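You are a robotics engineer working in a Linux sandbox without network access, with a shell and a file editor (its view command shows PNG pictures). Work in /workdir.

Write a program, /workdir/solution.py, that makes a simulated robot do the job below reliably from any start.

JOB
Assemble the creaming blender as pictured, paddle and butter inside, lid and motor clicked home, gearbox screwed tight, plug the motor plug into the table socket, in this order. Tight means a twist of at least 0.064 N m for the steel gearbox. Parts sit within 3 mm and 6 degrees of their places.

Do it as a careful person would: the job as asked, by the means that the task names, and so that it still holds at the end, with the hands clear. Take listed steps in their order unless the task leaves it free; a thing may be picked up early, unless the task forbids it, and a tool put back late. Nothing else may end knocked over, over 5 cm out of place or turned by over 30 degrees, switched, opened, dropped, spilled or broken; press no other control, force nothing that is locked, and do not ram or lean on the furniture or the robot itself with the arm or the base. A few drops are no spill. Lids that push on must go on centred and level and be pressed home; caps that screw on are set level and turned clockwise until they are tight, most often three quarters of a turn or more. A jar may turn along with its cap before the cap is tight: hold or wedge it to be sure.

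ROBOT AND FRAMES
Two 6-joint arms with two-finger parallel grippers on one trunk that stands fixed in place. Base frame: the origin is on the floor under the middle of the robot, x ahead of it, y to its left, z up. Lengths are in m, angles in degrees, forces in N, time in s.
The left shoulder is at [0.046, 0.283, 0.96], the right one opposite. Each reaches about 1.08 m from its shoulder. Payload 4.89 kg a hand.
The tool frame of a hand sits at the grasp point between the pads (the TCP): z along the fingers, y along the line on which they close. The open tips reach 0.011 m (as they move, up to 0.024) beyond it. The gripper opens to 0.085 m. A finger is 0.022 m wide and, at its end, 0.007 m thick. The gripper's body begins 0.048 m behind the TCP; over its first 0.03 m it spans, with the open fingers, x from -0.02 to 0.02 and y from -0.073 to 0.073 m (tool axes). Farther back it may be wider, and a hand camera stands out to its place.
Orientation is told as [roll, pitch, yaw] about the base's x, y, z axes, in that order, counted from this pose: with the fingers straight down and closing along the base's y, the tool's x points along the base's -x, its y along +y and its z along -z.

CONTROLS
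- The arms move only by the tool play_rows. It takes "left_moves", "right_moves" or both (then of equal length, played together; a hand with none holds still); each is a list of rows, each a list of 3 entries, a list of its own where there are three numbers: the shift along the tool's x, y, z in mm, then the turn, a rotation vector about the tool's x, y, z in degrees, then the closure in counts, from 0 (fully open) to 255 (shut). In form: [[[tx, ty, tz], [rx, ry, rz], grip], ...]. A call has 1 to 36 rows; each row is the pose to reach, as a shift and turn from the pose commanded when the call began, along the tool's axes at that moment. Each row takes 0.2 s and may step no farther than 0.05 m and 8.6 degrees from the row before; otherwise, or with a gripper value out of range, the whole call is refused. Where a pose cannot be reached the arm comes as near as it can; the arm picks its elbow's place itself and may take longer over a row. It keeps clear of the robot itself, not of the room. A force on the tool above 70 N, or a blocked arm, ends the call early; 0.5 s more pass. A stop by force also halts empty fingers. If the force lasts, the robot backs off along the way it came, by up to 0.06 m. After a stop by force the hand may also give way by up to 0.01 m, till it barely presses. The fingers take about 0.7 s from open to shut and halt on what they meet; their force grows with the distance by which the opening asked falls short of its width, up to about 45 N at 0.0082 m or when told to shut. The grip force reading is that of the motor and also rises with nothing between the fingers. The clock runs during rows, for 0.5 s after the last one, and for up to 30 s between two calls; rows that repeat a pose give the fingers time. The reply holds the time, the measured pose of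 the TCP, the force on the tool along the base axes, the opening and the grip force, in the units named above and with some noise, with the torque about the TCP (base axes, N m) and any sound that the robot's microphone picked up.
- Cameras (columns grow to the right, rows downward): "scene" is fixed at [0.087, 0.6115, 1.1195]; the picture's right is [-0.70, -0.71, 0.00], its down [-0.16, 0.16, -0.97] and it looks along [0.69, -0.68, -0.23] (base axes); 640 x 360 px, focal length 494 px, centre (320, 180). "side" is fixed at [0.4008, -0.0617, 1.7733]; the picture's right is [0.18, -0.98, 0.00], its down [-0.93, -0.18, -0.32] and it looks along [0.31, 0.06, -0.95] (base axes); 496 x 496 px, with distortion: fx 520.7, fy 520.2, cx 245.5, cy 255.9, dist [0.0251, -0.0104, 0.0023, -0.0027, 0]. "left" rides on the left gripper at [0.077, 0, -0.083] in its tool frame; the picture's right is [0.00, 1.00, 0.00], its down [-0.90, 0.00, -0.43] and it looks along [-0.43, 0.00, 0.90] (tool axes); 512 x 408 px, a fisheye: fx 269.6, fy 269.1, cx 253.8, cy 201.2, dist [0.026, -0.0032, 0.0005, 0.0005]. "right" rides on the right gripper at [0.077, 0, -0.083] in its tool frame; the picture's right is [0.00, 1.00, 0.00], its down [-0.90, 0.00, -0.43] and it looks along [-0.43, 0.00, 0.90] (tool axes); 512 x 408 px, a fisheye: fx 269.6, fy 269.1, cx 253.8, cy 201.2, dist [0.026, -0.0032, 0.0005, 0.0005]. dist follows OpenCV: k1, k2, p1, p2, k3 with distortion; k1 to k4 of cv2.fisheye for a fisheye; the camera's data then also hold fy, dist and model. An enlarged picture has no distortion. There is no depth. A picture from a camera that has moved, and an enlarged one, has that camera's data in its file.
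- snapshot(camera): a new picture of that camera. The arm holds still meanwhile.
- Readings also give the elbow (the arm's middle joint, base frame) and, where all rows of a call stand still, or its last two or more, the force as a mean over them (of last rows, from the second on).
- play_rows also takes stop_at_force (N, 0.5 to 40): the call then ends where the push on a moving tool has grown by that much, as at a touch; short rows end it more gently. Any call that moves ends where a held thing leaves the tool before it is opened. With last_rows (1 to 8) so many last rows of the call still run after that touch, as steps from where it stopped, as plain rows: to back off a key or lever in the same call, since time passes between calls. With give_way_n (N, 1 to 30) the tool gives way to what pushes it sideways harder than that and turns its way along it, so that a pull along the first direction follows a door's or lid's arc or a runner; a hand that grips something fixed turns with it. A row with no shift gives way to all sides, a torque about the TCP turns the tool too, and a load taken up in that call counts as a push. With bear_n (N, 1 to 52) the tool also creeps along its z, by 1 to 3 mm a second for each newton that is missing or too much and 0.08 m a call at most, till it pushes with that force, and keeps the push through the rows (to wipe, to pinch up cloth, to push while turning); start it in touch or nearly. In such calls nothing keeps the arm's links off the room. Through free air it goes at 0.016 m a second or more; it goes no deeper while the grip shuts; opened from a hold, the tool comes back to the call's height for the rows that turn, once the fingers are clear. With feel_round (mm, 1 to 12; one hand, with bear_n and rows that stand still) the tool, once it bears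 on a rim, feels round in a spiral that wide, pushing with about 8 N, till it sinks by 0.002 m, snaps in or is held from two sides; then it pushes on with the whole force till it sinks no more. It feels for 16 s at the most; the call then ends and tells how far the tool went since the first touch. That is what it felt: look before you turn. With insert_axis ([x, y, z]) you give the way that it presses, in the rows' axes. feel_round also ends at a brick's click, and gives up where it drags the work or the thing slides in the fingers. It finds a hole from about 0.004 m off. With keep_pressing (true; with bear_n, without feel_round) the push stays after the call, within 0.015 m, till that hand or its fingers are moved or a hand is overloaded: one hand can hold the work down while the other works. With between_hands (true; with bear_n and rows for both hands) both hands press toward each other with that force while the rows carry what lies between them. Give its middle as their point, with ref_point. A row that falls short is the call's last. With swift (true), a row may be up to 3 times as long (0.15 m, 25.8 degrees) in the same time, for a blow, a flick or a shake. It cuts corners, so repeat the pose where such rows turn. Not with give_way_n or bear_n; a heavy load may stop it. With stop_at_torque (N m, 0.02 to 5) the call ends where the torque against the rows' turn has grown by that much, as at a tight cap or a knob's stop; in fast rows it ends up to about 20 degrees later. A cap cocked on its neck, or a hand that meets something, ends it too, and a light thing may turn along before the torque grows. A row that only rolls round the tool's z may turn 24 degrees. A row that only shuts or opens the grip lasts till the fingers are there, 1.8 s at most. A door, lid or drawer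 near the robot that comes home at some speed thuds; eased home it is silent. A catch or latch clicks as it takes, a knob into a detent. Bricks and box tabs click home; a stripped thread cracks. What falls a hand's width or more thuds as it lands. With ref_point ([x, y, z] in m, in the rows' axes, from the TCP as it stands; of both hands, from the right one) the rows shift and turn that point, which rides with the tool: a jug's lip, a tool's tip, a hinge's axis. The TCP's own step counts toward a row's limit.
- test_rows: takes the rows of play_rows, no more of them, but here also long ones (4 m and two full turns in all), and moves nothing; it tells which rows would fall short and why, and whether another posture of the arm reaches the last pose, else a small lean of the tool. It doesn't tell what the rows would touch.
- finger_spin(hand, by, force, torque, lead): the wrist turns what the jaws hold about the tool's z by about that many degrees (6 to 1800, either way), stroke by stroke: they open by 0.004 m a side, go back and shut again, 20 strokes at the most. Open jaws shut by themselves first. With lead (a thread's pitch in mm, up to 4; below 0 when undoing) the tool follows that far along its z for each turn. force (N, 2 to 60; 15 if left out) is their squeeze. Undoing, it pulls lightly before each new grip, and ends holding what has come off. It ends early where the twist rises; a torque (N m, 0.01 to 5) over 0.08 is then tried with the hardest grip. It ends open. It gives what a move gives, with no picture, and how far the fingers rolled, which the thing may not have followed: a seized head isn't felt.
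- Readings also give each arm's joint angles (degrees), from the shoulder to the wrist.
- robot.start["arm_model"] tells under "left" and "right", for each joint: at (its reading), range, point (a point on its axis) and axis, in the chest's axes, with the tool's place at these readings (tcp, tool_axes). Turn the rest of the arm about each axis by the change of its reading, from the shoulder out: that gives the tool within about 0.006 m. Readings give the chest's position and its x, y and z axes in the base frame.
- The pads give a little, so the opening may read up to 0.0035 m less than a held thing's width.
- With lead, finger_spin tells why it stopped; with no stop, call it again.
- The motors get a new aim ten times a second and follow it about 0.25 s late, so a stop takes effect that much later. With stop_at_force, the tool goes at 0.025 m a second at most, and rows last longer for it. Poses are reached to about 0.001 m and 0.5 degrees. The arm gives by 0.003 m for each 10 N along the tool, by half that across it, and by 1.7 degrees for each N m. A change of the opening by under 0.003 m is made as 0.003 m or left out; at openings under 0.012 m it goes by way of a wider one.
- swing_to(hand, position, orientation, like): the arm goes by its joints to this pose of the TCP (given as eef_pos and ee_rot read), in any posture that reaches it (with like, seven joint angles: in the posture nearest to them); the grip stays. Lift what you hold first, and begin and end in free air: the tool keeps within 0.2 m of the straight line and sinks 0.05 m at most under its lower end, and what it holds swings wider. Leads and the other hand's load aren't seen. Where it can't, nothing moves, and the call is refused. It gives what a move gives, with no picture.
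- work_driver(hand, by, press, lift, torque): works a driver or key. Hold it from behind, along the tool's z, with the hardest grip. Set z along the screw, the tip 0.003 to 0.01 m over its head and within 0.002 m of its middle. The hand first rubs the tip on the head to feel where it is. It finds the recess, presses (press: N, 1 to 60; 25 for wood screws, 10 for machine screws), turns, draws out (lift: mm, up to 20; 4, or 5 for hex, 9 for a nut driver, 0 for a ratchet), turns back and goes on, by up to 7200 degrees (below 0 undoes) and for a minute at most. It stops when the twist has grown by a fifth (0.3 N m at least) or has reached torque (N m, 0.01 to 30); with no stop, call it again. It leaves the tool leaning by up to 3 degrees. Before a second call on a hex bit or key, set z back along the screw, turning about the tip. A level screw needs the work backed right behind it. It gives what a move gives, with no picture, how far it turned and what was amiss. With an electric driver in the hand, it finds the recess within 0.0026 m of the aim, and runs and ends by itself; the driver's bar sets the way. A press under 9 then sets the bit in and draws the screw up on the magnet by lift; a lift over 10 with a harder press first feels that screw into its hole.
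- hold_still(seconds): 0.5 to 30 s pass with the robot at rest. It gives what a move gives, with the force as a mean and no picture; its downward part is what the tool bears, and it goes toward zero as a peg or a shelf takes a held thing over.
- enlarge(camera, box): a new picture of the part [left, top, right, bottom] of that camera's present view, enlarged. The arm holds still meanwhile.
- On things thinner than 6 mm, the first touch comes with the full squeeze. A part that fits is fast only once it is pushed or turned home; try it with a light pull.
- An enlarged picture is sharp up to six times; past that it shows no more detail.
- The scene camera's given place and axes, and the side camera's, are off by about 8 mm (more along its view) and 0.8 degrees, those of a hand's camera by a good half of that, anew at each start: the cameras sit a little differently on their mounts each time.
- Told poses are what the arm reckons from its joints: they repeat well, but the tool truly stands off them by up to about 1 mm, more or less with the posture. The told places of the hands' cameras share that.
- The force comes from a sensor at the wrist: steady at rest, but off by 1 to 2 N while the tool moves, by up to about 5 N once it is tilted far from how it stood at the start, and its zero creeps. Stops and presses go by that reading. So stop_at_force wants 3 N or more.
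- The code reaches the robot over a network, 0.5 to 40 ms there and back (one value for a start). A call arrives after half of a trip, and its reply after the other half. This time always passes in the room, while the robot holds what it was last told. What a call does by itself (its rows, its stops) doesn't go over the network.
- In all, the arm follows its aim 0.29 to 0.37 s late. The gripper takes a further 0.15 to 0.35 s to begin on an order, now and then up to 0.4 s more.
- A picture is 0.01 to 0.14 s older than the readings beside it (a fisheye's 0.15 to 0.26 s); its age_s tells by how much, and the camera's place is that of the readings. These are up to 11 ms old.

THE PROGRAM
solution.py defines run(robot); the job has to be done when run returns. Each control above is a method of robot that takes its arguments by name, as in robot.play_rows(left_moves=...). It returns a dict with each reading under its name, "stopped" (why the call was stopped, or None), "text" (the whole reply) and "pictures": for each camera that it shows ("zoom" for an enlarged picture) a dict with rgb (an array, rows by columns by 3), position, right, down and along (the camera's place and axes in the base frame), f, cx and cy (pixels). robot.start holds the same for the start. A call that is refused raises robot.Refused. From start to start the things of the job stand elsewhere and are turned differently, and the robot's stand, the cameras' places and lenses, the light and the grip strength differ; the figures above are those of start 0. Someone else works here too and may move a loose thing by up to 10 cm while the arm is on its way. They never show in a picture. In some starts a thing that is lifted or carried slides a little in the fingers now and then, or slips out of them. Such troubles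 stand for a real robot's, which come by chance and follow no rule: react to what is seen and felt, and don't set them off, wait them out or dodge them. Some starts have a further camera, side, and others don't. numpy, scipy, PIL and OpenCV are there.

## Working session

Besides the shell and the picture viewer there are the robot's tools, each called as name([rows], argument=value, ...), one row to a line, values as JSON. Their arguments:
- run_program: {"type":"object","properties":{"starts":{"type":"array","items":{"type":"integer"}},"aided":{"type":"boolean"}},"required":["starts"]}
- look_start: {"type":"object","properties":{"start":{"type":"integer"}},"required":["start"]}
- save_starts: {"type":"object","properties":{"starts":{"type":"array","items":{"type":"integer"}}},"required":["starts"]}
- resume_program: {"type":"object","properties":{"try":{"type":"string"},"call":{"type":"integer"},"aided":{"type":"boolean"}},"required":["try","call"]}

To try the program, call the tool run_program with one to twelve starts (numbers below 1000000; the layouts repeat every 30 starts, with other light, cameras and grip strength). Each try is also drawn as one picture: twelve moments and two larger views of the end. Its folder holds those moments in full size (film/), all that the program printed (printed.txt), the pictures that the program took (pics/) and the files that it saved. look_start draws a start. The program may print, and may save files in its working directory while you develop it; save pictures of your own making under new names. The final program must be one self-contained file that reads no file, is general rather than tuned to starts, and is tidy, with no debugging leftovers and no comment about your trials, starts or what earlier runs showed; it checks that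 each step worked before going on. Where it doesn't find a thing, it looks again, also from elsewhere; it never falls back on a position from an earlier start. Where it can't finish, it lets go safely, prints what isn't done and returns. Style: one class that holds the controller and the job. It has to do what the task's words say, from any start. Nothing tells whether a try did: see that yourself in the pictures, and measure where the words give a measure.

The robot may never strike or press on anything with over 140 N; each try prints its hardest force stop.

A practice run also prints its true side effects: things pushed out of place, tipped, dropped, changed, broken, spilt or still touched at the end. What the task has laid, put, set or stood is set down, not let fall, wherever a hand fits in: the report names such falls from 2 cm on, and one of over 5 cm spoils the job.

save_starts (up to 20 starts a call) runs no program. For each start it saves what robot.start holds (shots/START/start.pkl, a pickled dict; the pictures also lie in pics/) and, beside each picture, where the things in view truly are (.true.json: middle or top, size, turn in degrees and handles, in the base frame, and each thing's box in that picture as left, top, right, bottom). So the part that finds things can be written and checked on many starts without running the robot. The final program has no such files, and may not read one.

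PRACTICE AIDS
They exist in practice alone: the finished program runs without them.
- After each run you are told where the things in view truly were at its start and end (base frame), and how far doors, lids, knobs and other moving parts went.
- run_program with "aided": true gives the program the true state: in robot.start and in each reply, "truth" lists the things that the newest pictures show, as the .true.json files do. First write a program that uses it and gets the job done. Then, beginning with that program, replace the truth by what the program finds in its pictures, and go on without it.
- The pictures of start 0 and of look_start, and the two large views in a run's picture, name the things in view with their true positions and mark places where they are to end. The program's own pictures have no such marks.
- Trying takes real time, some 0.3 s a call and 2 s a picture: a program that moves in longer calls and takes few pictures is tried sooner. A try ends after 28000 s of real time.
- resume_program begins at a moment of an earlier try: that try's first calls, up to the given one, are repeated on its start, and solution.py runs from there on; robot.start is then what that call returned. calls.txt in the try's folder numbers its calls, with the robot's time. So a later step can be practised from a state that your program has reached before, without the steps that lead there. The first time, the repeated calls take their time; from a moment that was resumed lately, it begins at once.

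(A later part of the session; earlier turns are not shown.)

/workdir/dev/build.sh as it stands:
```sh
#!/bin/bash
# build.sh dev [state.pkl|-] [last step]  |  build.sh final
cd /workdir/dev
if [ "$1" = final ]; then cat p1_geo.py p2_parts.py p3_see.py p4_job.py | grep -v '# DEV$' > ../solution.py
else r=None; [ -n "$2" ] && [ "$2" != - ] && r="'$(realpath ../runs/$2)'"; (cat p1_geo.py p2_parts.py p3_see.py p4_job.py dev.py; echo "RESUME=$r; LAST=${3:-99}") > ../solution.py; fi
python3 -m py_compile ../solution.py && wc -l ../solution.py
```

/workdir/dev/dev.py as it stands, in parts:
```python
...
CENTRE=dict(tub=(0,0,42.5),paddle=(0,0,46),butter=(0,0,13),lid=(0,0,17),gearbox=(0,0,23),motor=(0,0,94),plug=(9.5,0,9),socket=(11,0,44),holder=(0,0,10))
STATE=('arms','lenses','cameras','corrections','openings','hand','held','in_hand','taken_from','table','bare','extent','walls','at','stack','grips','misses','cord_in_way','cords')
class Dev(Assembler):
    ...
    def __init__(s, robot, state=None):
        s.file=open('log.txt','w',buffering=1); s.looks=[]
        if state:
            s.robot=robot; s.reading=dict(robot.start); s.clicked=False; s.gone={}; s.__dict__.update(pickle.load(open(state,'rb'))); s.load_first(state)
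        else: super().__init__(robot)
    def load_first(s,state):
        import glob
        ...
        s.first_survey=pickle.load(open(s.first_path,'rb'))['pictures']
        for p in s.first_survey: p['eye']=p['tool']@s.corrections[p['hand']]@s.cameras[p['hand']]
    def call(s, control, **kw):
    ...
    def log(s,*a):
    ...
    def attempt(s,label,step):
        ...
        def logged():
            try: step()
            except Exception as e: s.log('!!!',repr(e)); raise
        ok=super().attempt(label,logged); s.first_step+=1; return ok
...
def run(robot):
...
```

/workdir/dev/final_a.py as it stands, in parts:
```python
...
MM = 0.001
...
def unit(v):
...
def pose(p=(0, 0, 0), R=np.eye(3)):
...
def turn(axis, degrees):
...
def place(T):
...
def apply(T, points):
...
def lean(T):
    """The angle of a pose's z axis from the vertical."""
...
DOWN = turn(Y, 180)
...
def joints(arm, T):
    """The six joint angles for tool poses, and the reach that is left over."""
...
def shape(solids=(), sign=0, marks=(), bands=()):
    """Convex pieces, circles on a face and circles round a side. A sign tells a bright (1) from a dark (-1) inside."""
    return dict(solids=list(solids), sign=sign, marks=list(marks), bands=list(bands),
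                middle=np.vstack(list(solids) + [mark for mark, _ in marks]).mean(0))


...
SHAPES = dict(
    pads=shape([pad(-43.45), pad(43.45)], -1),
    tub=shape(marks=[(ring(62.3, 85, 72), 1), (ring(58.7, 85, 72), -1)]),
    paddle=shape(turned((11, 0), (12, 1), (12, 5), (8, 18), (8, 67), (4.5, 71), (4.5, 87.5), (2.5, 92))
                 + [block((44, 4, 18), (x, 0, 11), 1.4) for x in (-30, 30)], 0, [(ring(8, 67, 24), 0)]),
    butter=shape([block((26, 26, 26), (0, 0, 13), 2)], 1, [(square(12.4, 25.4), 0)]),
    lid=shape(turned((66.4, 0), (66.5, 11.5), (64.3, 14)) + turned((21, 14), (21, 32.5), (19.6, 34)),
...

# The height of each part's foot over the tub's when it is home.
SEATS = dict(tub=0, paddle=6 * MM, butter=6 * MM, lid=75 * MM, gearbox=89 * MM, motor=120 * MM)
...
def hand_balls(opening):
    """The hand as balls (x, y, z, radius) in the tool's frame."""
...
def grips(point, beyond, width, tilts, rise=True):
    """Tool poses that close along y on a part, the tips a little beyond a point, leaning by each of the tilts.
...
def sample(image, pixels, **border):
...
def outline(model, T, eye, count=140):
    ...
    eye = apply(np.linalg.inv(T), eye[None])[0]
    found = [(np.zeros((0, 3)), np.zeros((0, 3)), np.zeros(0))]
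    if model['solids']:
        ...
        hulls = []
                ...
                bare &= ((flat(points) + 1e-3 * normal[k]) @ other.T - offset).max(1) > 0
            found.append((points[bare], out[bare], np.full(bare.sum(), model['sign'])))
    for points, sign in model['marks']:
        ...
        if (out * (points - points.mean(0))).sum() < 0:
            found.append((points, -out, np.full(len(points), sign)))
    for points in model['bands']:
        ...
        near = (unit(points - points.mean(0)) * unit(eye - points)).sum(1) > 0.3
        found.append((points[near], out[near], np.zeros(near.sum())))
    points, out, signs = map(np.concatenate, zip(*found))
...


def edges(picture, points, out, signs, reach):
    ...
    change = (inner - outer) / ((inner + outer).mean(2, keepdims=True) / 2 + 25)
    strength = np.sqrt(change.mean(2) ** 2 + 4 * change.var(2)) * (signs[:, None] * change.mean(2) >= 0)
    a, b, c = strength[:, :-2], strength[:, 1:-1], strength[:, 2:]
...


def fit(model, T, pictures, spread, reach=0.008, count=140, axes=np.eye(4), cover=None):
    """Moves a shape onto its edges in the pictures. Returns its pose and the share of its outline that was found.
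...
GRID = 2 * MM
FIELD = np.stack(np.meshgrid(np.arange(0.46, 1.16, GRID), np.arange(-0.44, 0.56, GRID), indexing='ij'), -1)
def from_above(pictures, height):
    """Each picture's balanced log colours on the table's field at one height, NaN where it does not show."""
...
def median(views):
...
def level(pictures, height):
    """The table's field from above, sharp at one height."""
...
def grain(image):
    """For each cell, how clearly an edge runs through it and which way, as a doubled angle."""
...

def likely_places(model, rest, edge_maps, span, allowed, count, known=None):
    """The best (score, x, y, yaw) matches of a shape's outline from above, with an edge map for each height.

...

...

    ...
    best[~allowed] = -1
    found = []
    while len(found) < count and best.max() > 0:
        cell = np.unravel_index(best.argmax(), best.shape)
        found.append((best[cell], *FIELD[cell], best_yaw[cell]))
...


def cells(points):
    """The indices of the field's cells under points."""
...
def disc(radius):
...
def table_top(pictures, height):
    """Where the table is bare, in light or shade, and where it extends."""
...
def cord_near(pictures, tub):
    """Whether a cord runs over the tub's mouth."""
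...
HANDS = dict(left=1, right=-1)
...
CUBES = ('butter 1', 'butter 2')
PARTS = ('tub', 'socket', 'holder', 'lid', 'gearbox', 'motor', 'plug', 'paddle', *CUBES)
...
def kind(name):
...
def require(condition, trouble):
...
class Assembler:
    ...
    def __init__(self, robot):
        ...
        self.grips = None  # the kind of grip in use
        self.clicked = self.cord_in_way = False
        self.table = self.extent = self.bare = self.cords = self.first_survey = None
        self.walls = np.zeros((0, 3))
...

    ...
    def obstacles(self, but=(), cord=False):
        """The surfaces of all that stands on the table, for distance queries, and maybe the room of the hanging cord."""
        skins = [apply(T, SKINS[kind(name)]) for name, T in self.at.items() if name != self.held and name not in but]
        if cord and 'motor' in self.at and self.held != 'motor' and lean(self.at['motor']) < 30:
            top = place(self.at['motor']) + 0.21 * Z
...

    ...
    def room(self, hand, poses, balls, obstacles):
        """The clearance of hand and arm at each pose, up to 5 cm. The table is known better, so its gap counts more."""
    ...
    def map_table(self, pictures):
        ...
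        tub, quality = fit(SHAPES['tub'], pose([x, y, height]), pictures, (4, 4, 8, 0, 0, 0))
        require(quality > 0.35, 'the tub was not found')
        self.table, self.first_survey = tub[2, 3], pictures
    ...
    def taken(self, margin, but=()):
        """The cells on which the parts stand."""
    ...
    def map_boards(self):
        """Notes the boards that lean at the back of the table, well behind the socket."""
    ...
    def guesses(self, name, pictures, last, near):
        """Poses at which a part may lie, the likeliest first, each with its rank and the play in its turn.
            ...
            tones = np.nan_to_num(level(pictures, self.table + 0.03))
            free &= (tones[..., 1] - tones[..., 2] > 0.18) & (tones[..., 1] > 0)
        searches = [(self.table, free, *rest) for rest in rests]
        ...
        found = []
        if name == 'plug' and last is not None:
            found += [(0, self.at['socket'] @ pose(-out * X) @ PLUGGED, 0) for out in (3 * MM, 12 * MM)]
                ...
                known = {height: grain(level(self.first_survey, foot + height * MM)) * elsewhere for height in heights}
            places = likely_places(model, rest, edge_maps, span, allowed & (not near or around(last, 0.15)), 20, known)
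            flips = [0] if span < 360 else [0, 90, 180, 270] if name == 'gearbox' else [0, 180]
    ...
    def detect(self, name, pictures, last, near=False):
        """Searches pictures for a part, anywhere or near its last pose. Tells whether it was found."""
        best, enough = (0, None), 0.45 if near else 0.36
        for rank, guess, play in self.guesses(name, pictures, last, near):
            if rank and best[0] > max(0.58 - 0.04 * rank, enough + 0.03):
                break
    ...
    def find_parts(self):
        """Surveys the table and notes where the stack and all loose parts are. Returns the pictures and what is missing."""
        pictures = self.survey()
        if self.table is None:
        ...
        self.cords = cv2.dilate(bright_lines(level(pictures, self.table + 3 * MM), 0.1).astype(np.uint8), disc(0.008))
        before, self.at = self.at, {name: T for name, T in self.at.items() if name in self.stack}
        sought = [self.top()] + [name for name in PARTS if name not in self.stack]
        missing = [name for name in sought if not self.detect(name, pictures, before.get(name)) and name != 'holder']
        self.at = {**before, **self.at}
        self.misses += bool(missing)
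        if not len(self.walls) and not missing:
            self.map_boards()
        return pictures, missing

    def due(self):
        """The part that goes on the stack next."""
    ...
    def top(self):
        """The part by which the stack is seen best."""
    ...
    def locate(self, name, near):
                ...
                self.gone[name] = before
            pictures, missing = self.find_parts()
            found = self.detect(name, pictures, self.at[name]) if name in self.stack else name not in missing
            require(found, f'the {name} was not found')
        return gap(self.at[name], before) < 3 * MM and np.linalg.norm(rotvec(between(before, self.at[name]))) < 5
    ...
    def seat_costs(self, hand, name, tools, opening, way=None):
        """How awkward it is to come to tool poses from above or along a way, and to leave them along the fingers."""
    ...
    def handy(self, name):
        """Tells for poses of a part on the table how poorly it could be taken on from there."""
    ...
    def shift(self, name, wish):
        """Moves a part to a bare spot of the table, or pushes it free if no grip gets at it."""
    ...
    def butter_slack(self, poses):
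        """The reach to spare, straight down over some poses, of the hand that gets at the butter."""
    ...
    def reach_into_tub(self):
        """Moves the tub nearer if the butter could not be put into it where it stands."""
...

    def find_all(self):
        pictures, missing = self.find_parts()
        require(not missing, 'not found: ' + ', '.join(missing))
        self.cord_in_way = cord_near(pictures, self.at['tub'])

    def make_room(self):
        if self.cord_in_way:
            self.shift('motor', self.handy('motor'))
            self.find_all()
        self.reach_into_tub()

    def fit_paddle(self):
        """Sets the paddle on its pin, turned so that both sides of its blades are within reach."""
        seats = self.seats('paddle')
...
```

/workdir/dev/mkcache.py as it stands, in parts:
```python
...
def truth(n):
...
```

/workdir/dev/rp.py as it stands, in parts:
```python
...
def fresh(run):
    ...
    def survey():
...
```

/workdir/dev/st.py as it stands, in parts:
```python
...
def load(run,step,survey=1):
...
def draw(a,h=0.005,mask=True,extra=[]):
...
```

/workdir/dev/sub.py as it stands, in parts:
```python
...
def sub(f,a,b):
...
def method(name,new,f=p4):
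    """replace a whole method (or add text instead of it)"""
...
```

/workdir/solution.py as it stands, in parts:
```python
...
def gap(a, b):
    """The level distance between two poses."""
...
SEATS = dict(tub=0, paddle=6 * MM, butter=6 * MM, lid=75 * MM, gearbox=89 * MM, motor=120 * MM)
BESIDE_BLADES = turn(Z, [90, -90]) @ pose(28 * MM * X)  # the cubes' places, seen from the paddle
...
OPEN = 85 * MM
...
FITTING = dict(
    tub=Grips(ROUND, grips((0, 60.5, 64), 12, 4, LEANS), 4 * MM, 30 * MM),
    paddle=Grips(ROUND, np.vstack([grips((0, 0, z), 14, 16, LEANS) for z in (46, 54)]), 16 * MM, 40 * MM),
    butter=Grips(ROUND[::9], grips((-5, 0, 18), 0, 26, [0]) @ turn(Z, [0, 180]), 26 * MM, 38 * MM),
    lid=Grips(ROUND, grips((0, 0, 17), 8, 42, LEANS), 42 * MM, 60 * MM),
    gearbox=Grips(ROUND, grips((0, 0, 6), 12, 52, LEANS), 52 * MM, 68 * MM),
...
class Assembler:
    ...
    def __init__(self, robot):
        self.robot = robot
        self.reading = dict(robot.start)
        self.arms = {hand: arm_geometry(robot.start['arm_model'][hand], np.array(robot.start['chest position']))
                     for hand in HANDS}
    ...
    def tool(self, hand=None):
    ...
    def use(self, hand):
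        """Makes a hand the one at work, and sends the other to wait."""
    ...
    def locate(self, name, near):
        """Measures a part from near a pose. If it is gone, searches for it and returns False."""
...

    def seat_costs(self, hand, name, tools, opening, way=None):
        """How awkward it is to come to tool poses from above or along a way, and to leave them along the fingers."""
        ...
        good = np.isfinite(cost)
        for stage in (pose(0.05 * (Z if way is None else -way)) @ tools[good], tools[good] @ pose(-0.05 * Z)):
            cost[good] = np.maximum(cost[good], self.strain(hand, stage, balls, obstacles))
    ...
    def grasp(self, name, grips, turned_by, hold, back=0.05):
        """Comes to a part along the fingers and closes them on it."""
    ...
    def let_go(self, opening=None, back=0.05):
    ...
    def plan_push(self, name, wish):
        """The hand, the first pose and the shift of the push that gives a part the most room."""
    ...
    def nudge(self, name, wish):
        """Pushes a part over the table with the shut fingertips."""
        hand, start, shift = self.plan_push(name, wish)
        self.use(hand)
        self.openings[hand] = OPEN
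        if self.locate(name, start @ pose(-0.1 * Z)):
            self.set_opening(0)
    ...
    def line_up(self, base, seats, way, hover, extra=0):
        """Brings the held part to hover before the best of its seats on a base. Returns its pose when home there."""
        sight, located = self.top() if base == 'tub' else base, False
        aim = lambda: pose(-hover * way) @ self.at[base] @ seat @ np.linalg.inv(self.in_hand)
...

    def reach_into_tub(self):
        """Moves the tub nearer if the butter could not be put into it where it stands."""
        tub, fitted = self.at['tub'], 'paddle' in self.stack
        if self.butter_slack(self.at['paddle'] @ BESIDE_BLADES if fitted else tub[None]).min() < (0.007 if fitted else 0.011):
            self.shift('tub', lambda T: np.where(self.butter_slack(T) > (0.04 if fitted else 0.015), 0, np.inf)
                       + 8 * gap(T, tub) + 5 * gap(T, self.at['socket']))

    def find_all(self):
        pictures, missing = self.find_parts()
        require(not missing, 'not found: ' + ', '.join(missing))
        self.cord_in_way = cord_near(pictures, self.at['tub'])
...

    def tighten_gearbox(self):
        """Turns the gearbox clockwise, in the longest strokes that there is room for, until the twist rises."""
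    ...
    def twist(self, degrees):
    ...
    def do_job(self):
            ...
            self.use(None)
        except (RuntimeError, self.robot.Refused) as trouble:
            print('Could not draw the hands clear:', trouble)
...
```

```bash
cd /workdir; cat > dev/ev.py <<'E'
# ev.py: helpers over the cached first surveys
exec(open('/workdir/dev/rp.py').read())
import io
NS=sorted(int(os.path.basename(f)[:-4]) for f in glob.glob('/workdir/cache/[0-9]*.pkl'))
def cached(n):
    C=pickle.load(open(f'/workdir/cache/{n}.pkl','rb')); a=fresh(C['run']); a.file=io.StringIO(); a.corrections=C['corrections']; a.table=C['table']; a.truth=C['truth']
    a.first_survey=a.survey(); a.k=0; a.extent=table_top(a.first_survey,a.table)[1]; return a
def err(a,name,T):
    c=apply(T,np.array([CENTRE[kind(name)]])*MM)[0]
    return min([np.linalg.norm(c-t['centre']) for t in a.truth.get(kind(name),[])],default=9)
def par(f,items):
    import multiprocessing as mp
    cv2.setNumThreads(1)
    with mp.get_context('fork').Pool(2) as p: return p.map(f,items,1)
E
cat > /tmp/t.py <<'E'
exec(open('/workdir/dev/ev.py').read())
def f(n):
    a=cached(n); ps=a.first_survey; out={}
    t=np.nan_to_num(level(ps,a.table+0.03)); t2=np.nan_to_num(level(ps,a.table+0.02))
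    out['y']=[(t[cells(np.array(b['centre']))]).round(2) for b in a.truth['butter']]
    a.bare=table_top(ps,a.table)[0]&a.extent
    for name in PARTS:
        res=[]
        for rank,g,play in a.guesses(name,ps,None,False):
            if rank>7: break
            T,q=fit(SHAPES[kind(name)],g,ps,(4,4,1.5,0,0,play),count=60); res.append((rank,q,err(a,name,T),lean(T),T))
        out[name]=res; good=[r for r in res if r[2]<0.006]
        if good: a.at[name]=max(good,key=lambda r:r[1])[4]
    return out
R=dict(zip(NS,par(f,NS))); pickle.dump(R,open('/tmp/R.pkl','wb'))
E
time OMP_NUM_THREADS=1 OPENBLAS_NUM_THREADS=1 python3 /tmp/t.py
cat > /tmp/u.py <<'E'
import pickle,numpy as np
R=pickle.load(open('/tmp/R.pkl','rb'))
print('G-B',sorted([(round(float(y[1]-y[2]),2),n) for n,o in R.items() for y in o['y']])[:6],'G',sorted([(round(float(y[1]),2),n) for n,o in R.items() for y in o['y']])[:4])
for name in [k for k in R[60] if k!='y']:
    rows=[]
    for n,o in R.items():
        good=[r for r in o[name] if r[2]<0.006]; bad=[r for r in o[name] if r[2]>0.02]
        g=max(good,key=lambda r:r[1],default=(-1,0)); rows.append((round(g[1],2),round(max([r[1] for r in bad if r[3]<45 or name=='motor'],default=0),2),round(max([r[1] for r in bad if r[3]>45],default=0),2),g[0],n))
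    rows.sort(); print(name,'median',rows[len(rows)//2][0],'max false',max(r[1] for r in rows),max(r[2] for r in rows),'max rank',max(r[3] for r in rows),'low',rows[:5])
E
python3 /tmp/u.py
```

```text
Still running in the background as job /tmp/bash_jobs.1000/43907fcd57d2 (pid 8426).
```

```bash
cat /tmp/bash_jobs.1000/43907fcd57d2/stdout /tmp/bash_jobs.1000/43907fcd57d2/stderr | sed 's/np.float64//g'
```

```text
G-B [(0.11, 114), (0.13, 114), (0.34, 62), (0.35, 91), (0.36, 62), (0.37, 92)] G [(0.27, 114), (0.27, 114), (0.32, 101), (0.33, 64)]
tub median 0.56 max false 0.13 0 max rank 0 low [(0.43, 0.1, 0, 0, 103), (0.44, 0.11, 0, 0, 77), (0.44, 0.13, 0, 0, 70), (0.45, 0.12, 0, 0, 95), (0.48, 0.11, 0, 0, 65)]
socket median 0.42 max false 0.25 0 max rank 0 low [(0.31, 0.11, 0, 0, 103), (0.34, 0.11, 0, 0, 66), (0.34, 0.17, 0, 0, 62), (0.36, 0.15, 0, 0, 114), (0.37, 0.07, 0, 0, 98)]
holder median 0 max false 0.58 0 max rank 3 low [(0, 0.24, 0, -1, 88), (0, 0.25, 0, -1, 71), (0, 0.28, 0, -1, 101), (0, 0.33, 0, -1, 70), (0, 0.37, 0, -1, 89)]
lid median 0.48 max false 0.22 0.2 max rank 0 low [(0.4, 0.17, 0.16, 0, 66), (0.41, 0.15, 0.18, 0, 89), (0.42, 0.21, 0.18, 0, 114), (0.43, 0.17, 0.15, 0, 103), (0.43, 0.17, 0.17, 0, 77)]
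gearbox median 0.56 max false 0.35 0.39 max rank 0 low [(0.38, 0.27, 0.3, 0, 66), (0.4, 0.29, 0.31, 0, 89), (0.45, 0.31, 0.34, 0, 64), (0.47, 0.3, 0.31, 0, 78), (0.47, 0.35, 0.35, 0, 62)]
motor median 0.65 max false 0.43 0.43 max rank 2 low [(0.51, 0.17, 0.17, 0, 103), (0.55, 0.34, 0.34, 1, 75), (0.55, 0.39, 0.39, 0, 83), (0.57, 0.33, 0.33, 0, 86), (0.57, 0.36, 0.36, 0, 66)]
plug median 0.63 max false 0.55 0 max rank 0 low [(0.48, 0.3, 0, 0, 62), (0.5, 0.4, 0, 0, 114), (0.51, 0.26, 0, 0, 103), (0.51, 0.27, 0, 0, 66), (0.51, 0.4, 0, 0, 84)]
paddle median 0.47 max false 0.29 0.35 max rank 6 low [(0, 0.23, 0.28, -1, 114), (0, 0.24, 0.25, -1, 64), (0.38, 0.17, 0.22, 0, 89), (0.38, 0.26, 0.28, 0, 66), (0.41, 0.21, 0.29, 0, 98)]
butter 1 median 0.63 max false 0.36 0 max rank 6 low [(0.47, 0.3, 0, 1, 62), (0.5, 0.24, 0, 0, 66), (0.53, 0.15, 0, 6, 114), (0.56, 0.26, 0, 0, 103), (0.56, 0.29, 0, 0, 91)]
butter 2 median 0.59 max false 0.36 0 max rank 0 low [(0, 0.15, 0, -1, 114), (0.44, 0.24, 0, 0, 66), (0.47, 0.3, 0, 0, 62), (0.52, 0.28, 0, 0, 95), (0.53, 0.27, 0, 0, 89)]

real	24m13.939s
user	46m23.861s
sys	0m10.305s
```

```bash
cd /workdir; cat > /tmp/t.py <<'E'
exec(open('/workdir/dev/ev.py').read())
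ims=[]
for n in (64,114,89,66):
    a=cached(n); ps=a.first_survey; t=a.truth['paddle'][0]
    T=pose([*t['centre'][:2],a.table])@turn(Z,t['yaw'])
    print(n,t['centre'],[round(fit(SHAPES['paddle'],T@turn(Z,y),ps,(4,4,1.5,0,0,8),count=60)[1],2) for y in (0,90)])
    i,j=cells(place(T)); row=[]
    for h in (3,11,20,40,65,88):
        lv=level(ps,a.table+h*MM); g=grain(lv); g=np.hypot(*g)
        c=lambda im:cv2.resize(cv2.copyMakeBorder(im,35,35,35,35,0)[i:i+70,j:j+70],(210,210),interpolation=cv2.INTER_CUBIC)
        row.append(np.vstack([c(np.clip(np.nan_to_num(lv)*200+128,0,255).astype(np.uint8)[...,::-1]),c(np.dstack([(g*255).astype(np.uint8)]*3))]))
    ims.append(np.hstack(row))
cv2.imwrite('/tmp/a.png',np.vstack(ims[:3]))
E
python3 /tmp/t.py
```

```text
64 [0.654, -0.031, 0.786] [0.42, 0.32]
114 [0.963, 0.211, 0.786] [0.38, 0.23]
89 [0.992, 0.0, 0.786] [0.39, 0.27]
66 [0.632, 0.189, 0.786] [0.38, 0.22]
```

View /tmp/a.png

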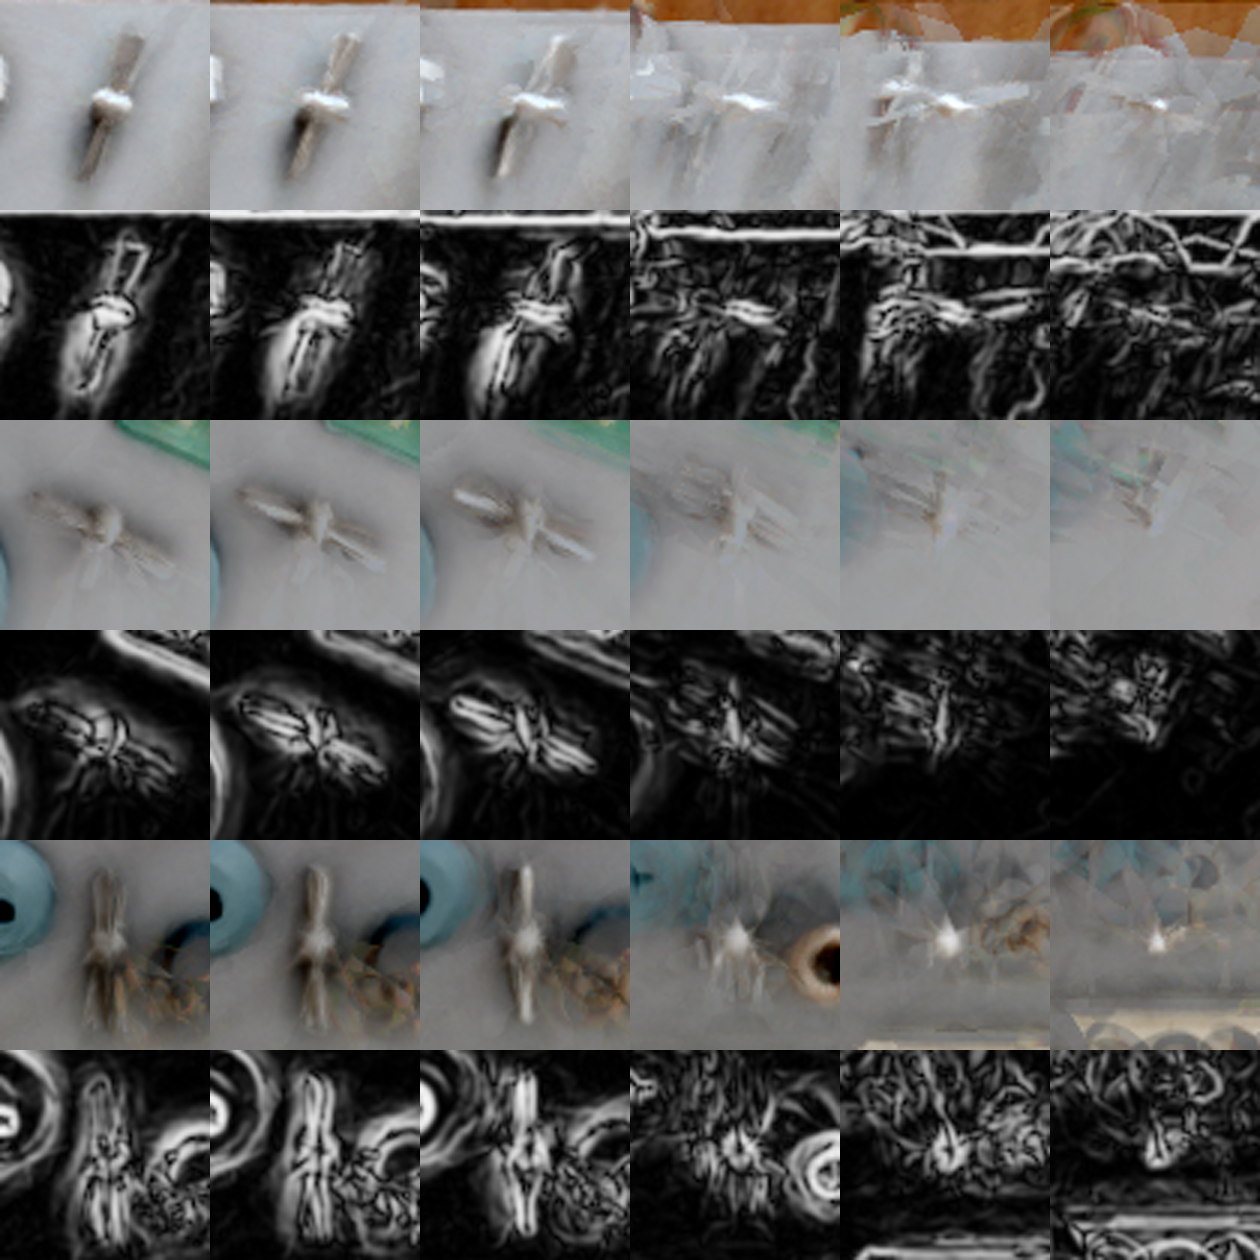

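```bash
cd /workdir; cat > /tmp/t.py <<'E'
exec(open('/workdir/dev/ev.py').read())
R=pickle.load(open('/tmp/R.pkl','rb'))
def views_grain(ps,h,mode):
    V=from_above(ps,h); G=np.array([grain(v) for v in V]); ok=np.isfinite(V[...,0])[:,None]
    return (G*ok).sum(0)/np.maximum(ok.sum(0),3).astype(np.float32)
def f(n):
    a=cached(n); ps=a.first_survey; a.bare=table_top(ps,a.table)[0]&a.extent
    for name in PARTS[:7]:
        good=[r for r in R[n][name] if r[2]<0.006 or name=='holder' and r[1]>0.36]
        if good: a.at[name]=max(good,key=lambda r:r[1])[4]
    free=a.extent&cv2.erode(a.extent.astype(np.uint8),disc(0.014)).astype(bool)&~a.taken(0.012)
    t=a.truth['paddle'][0]; out={}
    M={h:grain(level(ps,a.table+h*MM)) for h in (3,11,20,65)}; V={h:views_grain(ps,a.table+h*MM,0) for h in (3,11,20,40,65)}
    for key,maps in dict(m3_20_65={h:M[h] for h in(3,20,65)},m3_20={h:M[h] for h in(3,20)},m20={20:M[20]},v3_20_65={h:V[h] for h in(3,20,65)},v3_20={h:V[h] for h in(3,20)},v20={20:V[20]},v11={11:V[11]}).items():
        P=likely_places(SHAPES['paddle'],pose(),maps,180,free,40)
        out[key]=next((k for k,(s,x,y,yaw) in enumerate(P) if np.hypot(x-t['centre'][0],y-t['centre'][1])<0.007 and abs((yaw-t['yaw']+90)%180-90)<15),99)
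    return out
Q=dict(zip(NS,par(f,NS)))
for k in Q[60]: print(k,sorted([(Q[n][k],n) for n in NS])[::-1][:8])
E
time OMP_NUM_THREADS=1 OPENBLAS_NUM_THREADS=1 python3 /tmp/t.py
```

```text
m3_20_65 [(99, 114), (99, 64), (14, 101), (9, 71), (7, 73), (1, 103), (1, 95), (1, 82)]
m3_20 [(99, 114), (99, 81), (99, 66), (99, 64), (9, 72), (5, 84), (4, 82), (3, 71)]
m20 [(99, 114), (99, 92), (99, 88), (99, 77), (99, 64), (99, 62), (37, 81), (27, 66)]
v3_20_65 [(99, 64), (17, 114), (3, 95), (3, 79), (3, 66), (2, 71), (1, 90), (0, 103)]
v3_20 [(99, 66), (99, 65), (99, 64), (36, 90), (19, 114), (9, 73), (8, 62), (6, 82)]
v20 [(99, 64), (99, 62), (31, 90), (28, 114), (27, 99), (25, 73), (22, 65), (21, 92)]
v11 [(99, 99), (99, 90), (99, 84), (99, 76), (99, 74), (99, 73), (99, 70), (99, 69)]
real	5m1.816s
user	9m35.594s
sys	0m3.392s
```

```bash
cd /workdir; cat > /tmp/t.py <<'E'
exec(open('/workdir/dev/ev.py').read())
R=pickle.load(open('/tmp/R.pkl','rb'))
def posts(pictures, foot, radius, heights):
    found=[]
    for height in heights:
        for picture,view in zip(pictures,from_above(pictures,foot+height)):
            way=unit(FIELD-place(picture['eye'])[:2]); side=np.dstack([-way[...,1],way[...,0]])
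            g=grain(view); along=g[0]*(side[...,0]**2-side[...,1]**2)+g[1]*2*side[...,0]*side[...,1]
            along=np.where(np.isfinite(view[...,0]),along,np.nan).astype(np.float32)
            px=lambda P:((P-FIELD[0,0])/GRID)[...,::-1]
            found.append(np.minimum(sample(along,px(FIELD+radius*side)),sample(along,px(FIELD-radius*side))))
            found.append((sample(along,px(FIELD+radius*side))+sample(along,px(FIELD-radius*side)))/2)
    found=np.array(found); return [np.nansum(x,0)/np.maximum(np.isfinite(x).sum(0),4*len(heights)) for x in(found[::2],found[1::2])]
def f(n):
    a=cached(n); ps=a.first_survey
    for name in PARTS[:7]:
        good=[r for r in R[n][name] if r[2]<0.006 or name=='holder' and r[1]>0.36]
        if good: a.at[name]=max(good,key=lambda r:r[1])[4]
    free=a.extent&cv2.erode(a.extent.astype(np.uint8),disc(0.014)).astype(bool)&~a.taken(0.012)
    t=a.truth['paddle'][0]; out={}
    for key,S in zip(('min','mean'),posts(ps,a.table,0.008,(0.028,0.044,0.06))):
        d=np.linalg.norm(FIELD-t['centre'][:2],axis=2); S=np.where(free,S,-1); out[key]=(round(float(S[d<0.005].max()),2),round(float(S[d>0.015].max()),2))
    return out
Q=dict(zip(NS,par(f,NS)))
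for k in Q[60]: print(k,sorted([(round(Q[n][k][0]-Q[n][k][1],2),*Q[n][k],n) for n in NS])[:8],np.median([Q[n][k] for n in NS],0))
E
time OMP_NUM_THREADS=1 OPENBLAS_NUM_THREADS=1 python3 /tmp/t.py
```

```text
min [(-0.26, 0.43, 0.69, 95), (-0.25, 0.41, 0.66, 60), (-0.21, 0.42, 0.63, 81), (-0.17, 0.36, 0.53, 75), (-0.17, 0.53, 0.7, 90), (-0.15, 0.51, 0.66, 65), (-0.12, 0.41, 0.53, 74), (-0.11, 0.41, 0.52, 82)] [0.46 0.48]
mean [(-0.27, 0.52, 0.79, 95), (-0.26, 0.51, 0.77, 60), (-0.21, 0.51, 0.72, 81), (-0.18, 0.6, 0.78, 90), (-0.15, 0.49, 0.64, 75), (-0.15, 0.6, 0.75, 65), (-0.11, 0.52, 0.63, 82), (-0.09, 0.45, 0.54, 101)] [0.57 0.59]
real	0m52.426s
user	1m37.715s
sys	0m2.204s
```

```bash
cd /workdir; python3 - <<'E'
s=open('/tmp/t.py').read()
s=s[:s.index("    for key,S in zip")]+'''    S=posts(ps,a.table,0.008,(0.028,0.044,0.06))[0]; d=np.linalg.norm(FIELD-t['centre'][:2],axis=2); out['true']=-round(float(S[d<0.005].max()),2)
    M={h:grain(level(ps,a.table+h*MM)) for h in (3,20,65)}
    for th in (0.2,0.28):
        ok=free&(S>th); out['area%s'%th]=int(ok.sum())
        for key,maps in dict(m3_20_65=M,m3_20={h:M[h] for h in(3,20)}).items():
            P=likely_places(SHAPES['paddle'],pose(),maps,180,ok,40)
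            out[key+'_%s'%th]=next((k for k,(s,x,y,yaw) in enumerate(P) if np.hypot(x-t['centre'][0],y-t['centre'][1])<0.007 and abs((yaw-t['yaw']+90)%180-90)<15),99)
            if n in(64,114): print(n,th,key,[(k,round(s,2),round(yaw-t['yaw'])) for k,(s,x,y,yaw) in enumerate(P) if np.hypot(x-t['centre'][0],y-t['centre'][1])<0.015],round(P[0][0],2))
    return out
Q=dict(zip(NS,par(f,NS)))
for k in Q[60]: print(k,sorted([(Q[n][k],n) for n in NS])[::-1][:8])
'''
open('/tmp/t.py','w').write(s)
E
time OMP_NUM_THREADS=1 OPENBLAS_NUM_THREADS=1 python3 /tmp/t.py | sed 's/np.float64//g'
```

```text
114 0.2 m3_20_65 [(1, (0.18), 2)] 0.25
114 0.2 m3_20 [(0, (0.23), -1)] 0.23
114 0.28 m3_20_65 [(1, (0.18), 2)] 0.25
114 0.28 m3_20 [(0, (0.23), 2)] 0.23
64 0.2 m3_20_65 [(6, (0.18), -187)] 0.26
64 0.2 m3_20 [(6, (0.17), -187), (21, (0.03), -173)] 0.32
64 0.28 m3_20_65 [(3, (0.18), -187)] 0.26
64 0.28 m3_20 [(4, (0.16), -187)] 0.32
true [(-0.36, 101), (-0.36, 75), (-0.38, 62), (-0.39, 114), (-0.39, 102), (-0.39, 71), (-0.4, 77), (-0.41, 83)]
area0.2 [(2006, 81), (1556, 88), (1534, 74), (1334, 95), (1319, 76), (1281, 82), (1275, 65), (1257, 68)]
m3_20_65_0.2 [(6, 64), (1, 114), (1, 101), (1, 73), (0, 103), (0, 102), (0, 99), (0, 98)]
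m3_20_0.2 [(9, 81), (6, 64), (2, 72), (1, 82), (1, 73), (0, 114), (0, 103), (0, 102)]
area0.28 [(1140, 81), (754, 88), (639, 95), (620, 65), (567, 74), (460, 60), (449, 90), (448, 82)]
m3_20_65_0.28 [(3, 64), (1, 114), (1, 101), (1, 95), (0, 103), (0, 102), (0, 99), (0, 98)]
m3_20_0.28 [(8, 81), (4, 64), (1, 82), (1, 72), (0, 114), (0, 103), (0, 102), (0, 101)]
real	3m42.666s
user	7m6.317s
sys	0m3.090s
```

```bash
cd /workdir; cat > /tmp/t.py <<'E'
exec(open('/workdir/dev/ev.py').read())
a=cached(98); a.find_parts(); a.k=0
for n,z in dict(tub=0,paddle=.006,lid=.075,gearbox=.092).items(): a.at[n]=pose([0.876,0.057,a.table+z])
for n in CUBES: a.at[n]=pose([0.876,0.057,a.table])
turns,hold=turn(Z,-np.arange(0,360,20)),grips((0,0,24),12,52,[0])[0]
for hand in HANDS:
    P=a.at['gearbox']@turns@hold
    print(hand,np.round(a.seat_costs(hand,'gearbox',P,0.068),1),joints(a.arms[hand],P[0])[1],joints(a.arms[hand],pose(0.05*Z)@P[0])[1])
    print(np.round(a.room(hand,P,hand_balls(0.068),a.obstacles(['gearbox']))*1e3))
print(joints(a.arms['left'],pose([0.876,0.057,a.table+0.15])@DOWN)[1],place(P[0]))
cv2.imwrite('/tmp/a.png',draw(a))
E
python3 /tmp/t.py
```

```text
left [0.9 0.9 1.  1.  1.  1.  1.  1.  1.1 1.1 inf 1.1 1.  1.  1.  1.  1.  1. ] 0.018128628320281837 0.006794073801916878
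[20. 20. 19. 19. 19. 19. 19. 19. 19. 20. 20. 19. 19. 19. 19. 19. 19. 19.]
right [inf inf inf inf inf inf inf inf inf inf inf inf inf inf inf inf inf inf] -0.03345918411101434 -0.044113920206421575
[20. 20. 19. 19. 19. 19. 19. 19. 19. 20. 20. 19. 19. 19. 19. 19. 19. 19.]
0.01540700825796093 [0.876  0.057  0.8753]
```

View /tmp/a.png

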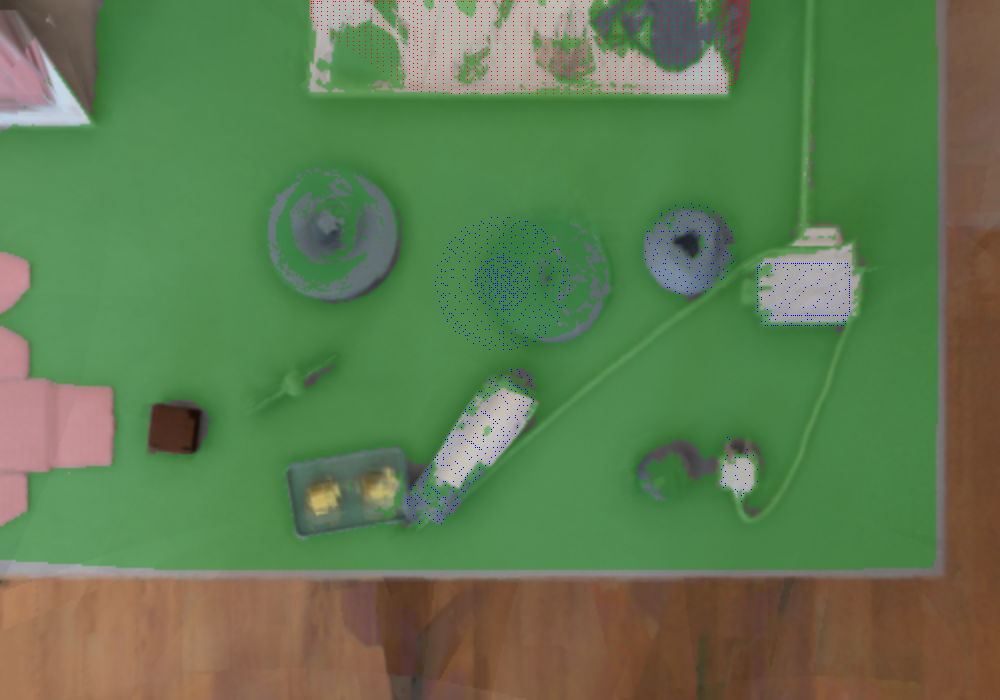

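```bash
cd /workdir; python3 - <<'E'
exec(open('/workdir/dev/sub.py').read())
# colour polarity
sub(p2,'''    """Convex pieces, circles on a face and circles round a side. A sign tells a bright (1) from a dark (-1) inside."""''',
 '''    """Convex pieces, circles on a face and circles round a side.

    A sign tells a bright (1) from a dark (-1) inside, for all colours or for each.
    """''')
sub(p2,"(0, 0, 13), 2)], 1, [(square","(0, 0, 13), 2)], (1, 0.35, -1), [(square")
sub(p3,"found = [(np.zeros((0, 3)), np.zeros((0, 3)), np.zeros(0))]","found = [np.zeros((3, 0, 3))]")
sub(p3,"np.full(bare.sum(), model['sign'])))","np.full((bare.sum(), 3), model['sign'])))")
sub(p3,"np.full(len(points), sign)))","np.full(points.shape, sign)))")
sub(p3,"np.zeros(near.sum())))","np.zeros((near.sum(), 3))))")
sub(p3,"(signs[:, None] * change.mean(2) >= 0)","((signs[:, None] * change).sum(2) >= 0)")
# stem filter
sub(p3,'''def likely_places(''','''def posts(pictures, foot, radius, heights):
    """For each cell, how clearly the pictures show the two sides of a round post that stands on it."""
    found = []
    for height in heights:
        for picture, view in zip(pictures, from_above(pictures, foot + height)):
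            side = unit(FIELD - place(picture['eye'])[:2]) @ [1j, -1]
            along = (np.tensordot([1, -1j], grain(view), 1) * side ** 2).real + 0 * view[..., 0]
            index = np.indices(side.shape).T.swapaxes(0, 1)[..., ::-1]
            aside = np.dstack([side.imag, side.real]) * radius / GRID
            found.append(np.minimum(*[sample(along, index + sign * aside) for sign in (1, -1)]).astype(np.float32))
    return np.nansum(found, 0) / np.maximum(np.isfinite(found).sum(0), len(found) / 3)


def likely_places(''')
sub(p3,"            index = np.indices(side.shape).T.swapaxes(0, 1)[..., ::-1]\n","")
sub(p3,"""    found = []
    for height in heights:
        for picture, view""","""    index, found = (FIELD - FIELD[0, 0])[..., ::-1] / GRID, []
    for height in heights:
        for picture, view""")
sub(p3,"[sample(along, index + sign * aside) for sign in (1, -1)]).astype(np.float32))","[sample(along, index + sign * aside) for sign in (1, -1)]))")
sub(p4,"""            places = likely_places(model""","""            if name == 'paddle' and lean(rest) < 10:
                allowed = allowed & (posts(pictures, foot, 8 * MM, (0.028, 0.044, 0.06)) > 0.24)
            places = likely_places(model""")
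sub(p4,"(tones[..., 1] - tones[..., 2] > 0.18) & (tones[..., 1] > 0)","(tones[..., 1] - tones[..., 2] > 0.07) & (tones[..., 1] > 0)")
# acceptance
sub(p2,'''# The height of each part's foot''','''# The share of its outline by which a part is known from afar, where that is less than for the small ones.
SURE = dict(tub=0.25, socket=0.27, lid=0.28, holder=0.32)

# The height of each part's foot''')
sub(p4,"best, enough = (0, None), 0.45 if near else 0.36","best, enough = (0, None), SURE.get(name, 0.36) + (0.09 if near else -0.02 * min(self.misses, 3))")
sub(p4,"max(0.58 - 0.04 * rank, enough + 0.03)","max(0.58 - 0.04 * rank, enough + 0.05)")
sub(p4,"require(quality > 0.35, 'the tub was not found')","require(quality > SURE['tub'], 'the tub was not found')")
# socket is fixed; what was found once counts
sub(p4,"""        before, self.at = self.at, {name: T for name, T in self.at.items() if name in self.stack}
        sought = [self.top()] + [name for name in PARTS if name not in self.stack]
""","""        before, self.at = self.at, {name: T for name, T in self.at.items() if name in self.stack + ['socket']}
        sought = [self.top()] + [name for name in PARTS if name not in self.stack + list(self.at)]
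""")
sub(p4,"""        if not len(self.walls) and not missing:
            self.map_boards()""","""        if not len(self.walls) and not self.unknown():
            self.map_boards()""")
sub(p4,'''    def due(self):''','''    def unknown(self):
        """The parts that were not seen yet."""
        return [name for name in PARTS if name not in self.at and name != 'holder']

    def due(self):''')
method('find_all','''
    def find_all(self):
        if self.unknown():
            self.find_parts()
        require(not self.unknown(), 'not found: ' + ', '.join(self.unknown()))
''')
method('make_room','''
    def make_room(self):
        """Moves the motor if its cord runs over the tub, and the tub if it stands too far off."""
        if cord_near(self.last_survey, self.at['tub']):
            self.shift('motor', self.handy('motor'))
            self.find_parts()
        self.reach_into_tub()
''')
sub(p4,"self.clicked = self.cord_in_way = False","self.clicked = False")
sub(p4,"self.cords = self.first_survey = None","self.cords = self.first_survey = self.last_survey = None")
sub(p4,'''Returns the pictures and what is missing."""
        pictures = self.survey()''','''Returns those that it missed."""
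        self.last_survey = pictures = self.survey()''')
sub(p4,"        return pictures, missing\n","        return missing\n")
sub(p4,"""            pictures, missing = self.find_parts()
            found = self.detect(name, pictures, self.at[name]) if name in self.stack else name not in missing
""","""            missing = self.find_parts()
            found = self.detect(name, self.last_survey, self.at[name]) if name in self.stack else name not in missing
""")
sub(p4,"if cord and 'motor' in self.at and self.held","if cord and {'motor', 'socket'} <= set(self.at) and self.held")
sub(p4,"if name == 'plug' and last is not None:","if name == 'plug' and last is not None and 'socket' in self.at:")
E
cat > /tmp/t.py <<'E'
exec(open('/workdir/dev/ev.py').read())
a=cached(60)
for n in range(30):
    C=[c for c in NS if c%30==n]
    if not C: continue
    t=pickle.load(open(f'/workdir/cache/{C[0]}.pkl','rb'))['truth']
    for k,b in zip(CUBES,t['butter']): a.at[k]=pose(b['centre'])
    T=pose([*t['tub'][0]['centre'][:2],0.7385])
    print(n,round(a.butter_slack(T[None])[0]*1e3),[round(joints(a.arms[h],pose(place(T)+0.185*Z)@DOWN)[1]*1e3) for h in HANDS],end=' | ')
E
dev/build.sh dev; python3 /tmp/t.py
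```

```text
1668 ../solution.py
0 106 [96, 57] | 1 19 [10, -10] | 2 137 [127, 62] | 3 91 [82, 88] | 4 107 [98, 6] | 5 -39 [-47, -73] | 6 46 [37, 13] | 7 58 [49, 31] | 8 -9 [-17, -26] | 9 101 [92, 17] | 10 -79 [-87, -199] | 11 77 [68, -45] | 12 103 [93, 137] | 13 -20 [-28, -43] | 14 112 [102, 83] | 15 159 [149, 105] | 16 58 [49, 31] | 17 -22 [-30, -49] | 18 29 [21, -45] | 19 87 [78, 59] | 20 91 [82, -9] | 21 -46 [-54, -79] | 22 56 [48, 21] | 23 157 [147, 122] | 24 82 [73, 20] | 25 -34 [-42, -139] | 26 125 [115, 147] | 27 -20 [-28, -78] | 28 89 [80, 80] | 29 65 [57, -6] | 
```

```bash
cd /workdir; python3 - <<'E'
exec(open('/workdir/dev/sub.py').read())
sub(p4,"def seat_costs(self, hand, name, tools, opening, way=None):","def seat_costs(self, hand, name, tools, opening, way=None, back=0.05):")
sub(p4,"(pose(0.05 * (Z if way is None else -way)) @ tools[good], tools[good] @ pose(-0.05 * Z))","(pose(back * (Z if way is None else -way)) @ tools[good], tools[good] @ pose(-back * Z))")
method('reach_into_tub','''
    def reach_into_tub(self):
        """Moves the tub nearer if a hand could not work straight down over it where it stands."""
        tub = self.at['tub']
        if self.butter_slack(tub[None])[0] < 0.015 or (
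                'paddle' in self.stack and self.butter_slack(self.at['paddle'] @ BESIDE_BLADES).min() < 0.007):
            wanted = 0.04 if 'paddle' in self.stack else 0.022
            self.shift('tub', lambda T: np.where(self.butter_slack(T) > wanted, 0, np.inf)
                       + 8 * gap(T, tub) + 5 * gap(T, self.at['socket']))
''')
method('tighten_gearbox','''
    def plan_stroke(self, holds, back):
        """The longest run of some holds round the gearbox that there is room for: its length, hand and first hold."""
        best = (0, None, None)
        for hand in HANDS:
            free = self.seat_costs(hand, 'gearbox', self.at['gearbox'] @ holds, FITTING['gearbox'].opening, back=back) < 2.5
            runs = [np.argmin(np.r_[np.roll(free, -k)[:-12], False]) for k in range(len(holds))]
            best = max(best, (max(runs) + 0.5 * (hand == self.hand), hand, holds[np.argmax(runs)]), key=lambda run: run[0])
        return best

    def tighten_gearbox(self):
        """Turns the gearbox clockwise, stroke by stroke, until the twist rises."""
        holds, back = turn(Z, -np.arange(0, 360, 5)) @ grips((0, 0, 24), 12, 52, [0]), 0.032
        for _ in range(8):
            length, hand, hold = self.plan_stroke(holds, back)
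            if length < 8:
                self.nudge('tub', self.handy('tub'))
                continue
            self.use(hand)
            self.openings[hand] = FITTING['gearbox'].opening
            if not self.locate('gearbox', self.at['gearbox'] @ hold @ pose(-back * Z)):
                continue
            self.grasp('gearbox', FITTING['gearbox'], pose(), hold, back)
            try:
                tight = self.twist(5 * (int(length) - 5))
            finally:
                self.let_go(back=back)
            if tight:
                self.at['gearbox'][2, 3] = self.at['tub'][2, 3] + SEATS['gearbox']
                return
        require(False, 'the gearbox does not get tight')
''')
sub(p4,'''        hand, start, shift = self.plan_push(name, wish)
        self.use(hand)
        self.openings[hand] = OPEN
        if self.locate(name, start @ pose(-0.1 * Z)):''','''        hand, start, shift = self.plan_push(name, wish)
        self.use(hand)
        self.openings[hand] = OPEN
        if self.locate(self.sight(name), start @ pose(-0.1 * Z)):''')
sub(p4,'''            self.openings[hand] = OPEN
            self.locate(name, self.tool())''','''            self.openings[hand] = OPEN
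            self.locate(self.sight(name), self.tool())''')
method('top','''
    def sight(self, name):
        """The part by which a part is seen best: for the tub, the one that covers it."""
        return [part for part in self.stack if part in ('tub', 'lid', 'gearbox')][-1] if name == 'tub' else name
''')
sub(p4,"sought = [self.top()]","sought = [self.sight('tub')]")
sub(p4,"sight, located = self.top() if base == 'tub' else base, False","sight, located = self.sight(base), False")
sub(p4,"        self.reading = dict(robot.start)\n","        self.troubles = (RuntimeError, LookupError, ValueError, robot.Refused)\n        self.reading = dict(robot.start)\n")
s=open(p4).read().replace("except (RuntimeError, self.robot.Refused) as trouble","except self.troubles as trouble"); open(p4,'w').write(s)
s=open('/workdir/dev/dev.py').read().replace("s.clicked=False; s.gone={};","s.clicked=False; s.gone={}; s.troubles=(RuntimeError,robot.Refused);").replace("'cord_in_way',","").replace("        for p in s.first_survey: p['eye']","        s.last_survey=s.first_survey\n        for p in s.first_survey: p['eye']")
s=s.replace("except Exception as e: s.log('!!!',repr(e)); raise","except Exception as e: s.log('!!!',repr(e) if isinstance(e,RuntimeError) else traceback.format_exc()); raise")
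open('/workdir/dev/dev.py','w').write(s)
E
dev/build.sh dev; grep -n "top()" solution.py
cat > /tmp/t.py <<'E'
exec(open('/workdir/dev/ev.py').read())
def f(n):
    a=cached(n); t=time.process_time(); miss=a.find_parts()
    bad=[(k,round(err(a,k,T)*1e3)) for k,T in a.at.items() if 0.005<err(a,k,T)<5]
    cv2.imwrite(f'/tmp/d{n}.png',cv2.resize(draw(a),None,fx=.4,fy=.4,interpolation=cv2.INTER_AREA))
    return n,miss,bad,'holder' in a.at,len(a.walls),round(time.process_time()-t)
R=par(f,NS)
print([r for r in R if r[1] or r[2] or not r[3] or not r[4]],max(r[5] for r in R),np.median([r[5] for r in R]))
ims=[cv2.imread(f'/tmp/d{n}.png') for n in NS[-25:]]
cv2.imwrite('/tmp/a.png',np.vstack([np.hstack(ims[i:i+5]) for i in range(0,25,5)]))
E
time OMP_NUM_THREADS=1 OPENBLAS_NUM_THREADS=1 timeout 570 python3 /tmp/t.py
```

```text
1678 ../solution.py
real	9m30.019s
user	0m0.794s
sys	0m0.066s
```

```bash
cd /workdir; pkill -f /tmp/t.py; time OMP_NUM_THREADS=1 OPENBLAS_NUM_THREADS=1 python3 /tmp/t.py
```

```text
Still running in the background as job /tmp/bash_jobs.1000/0825fefdf848 (pid 9153).
```

```bash
cat /tmp/bash_jobs.1000/0825fefdf848/stdout /tmp/bash_jobs.1000/0825fefdf848/stderr | sed 's/np.float64//g'
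```

```text
[] 105 37.0

real	13m38.846s
user	26m36.830s
sys	0m10.257s
```

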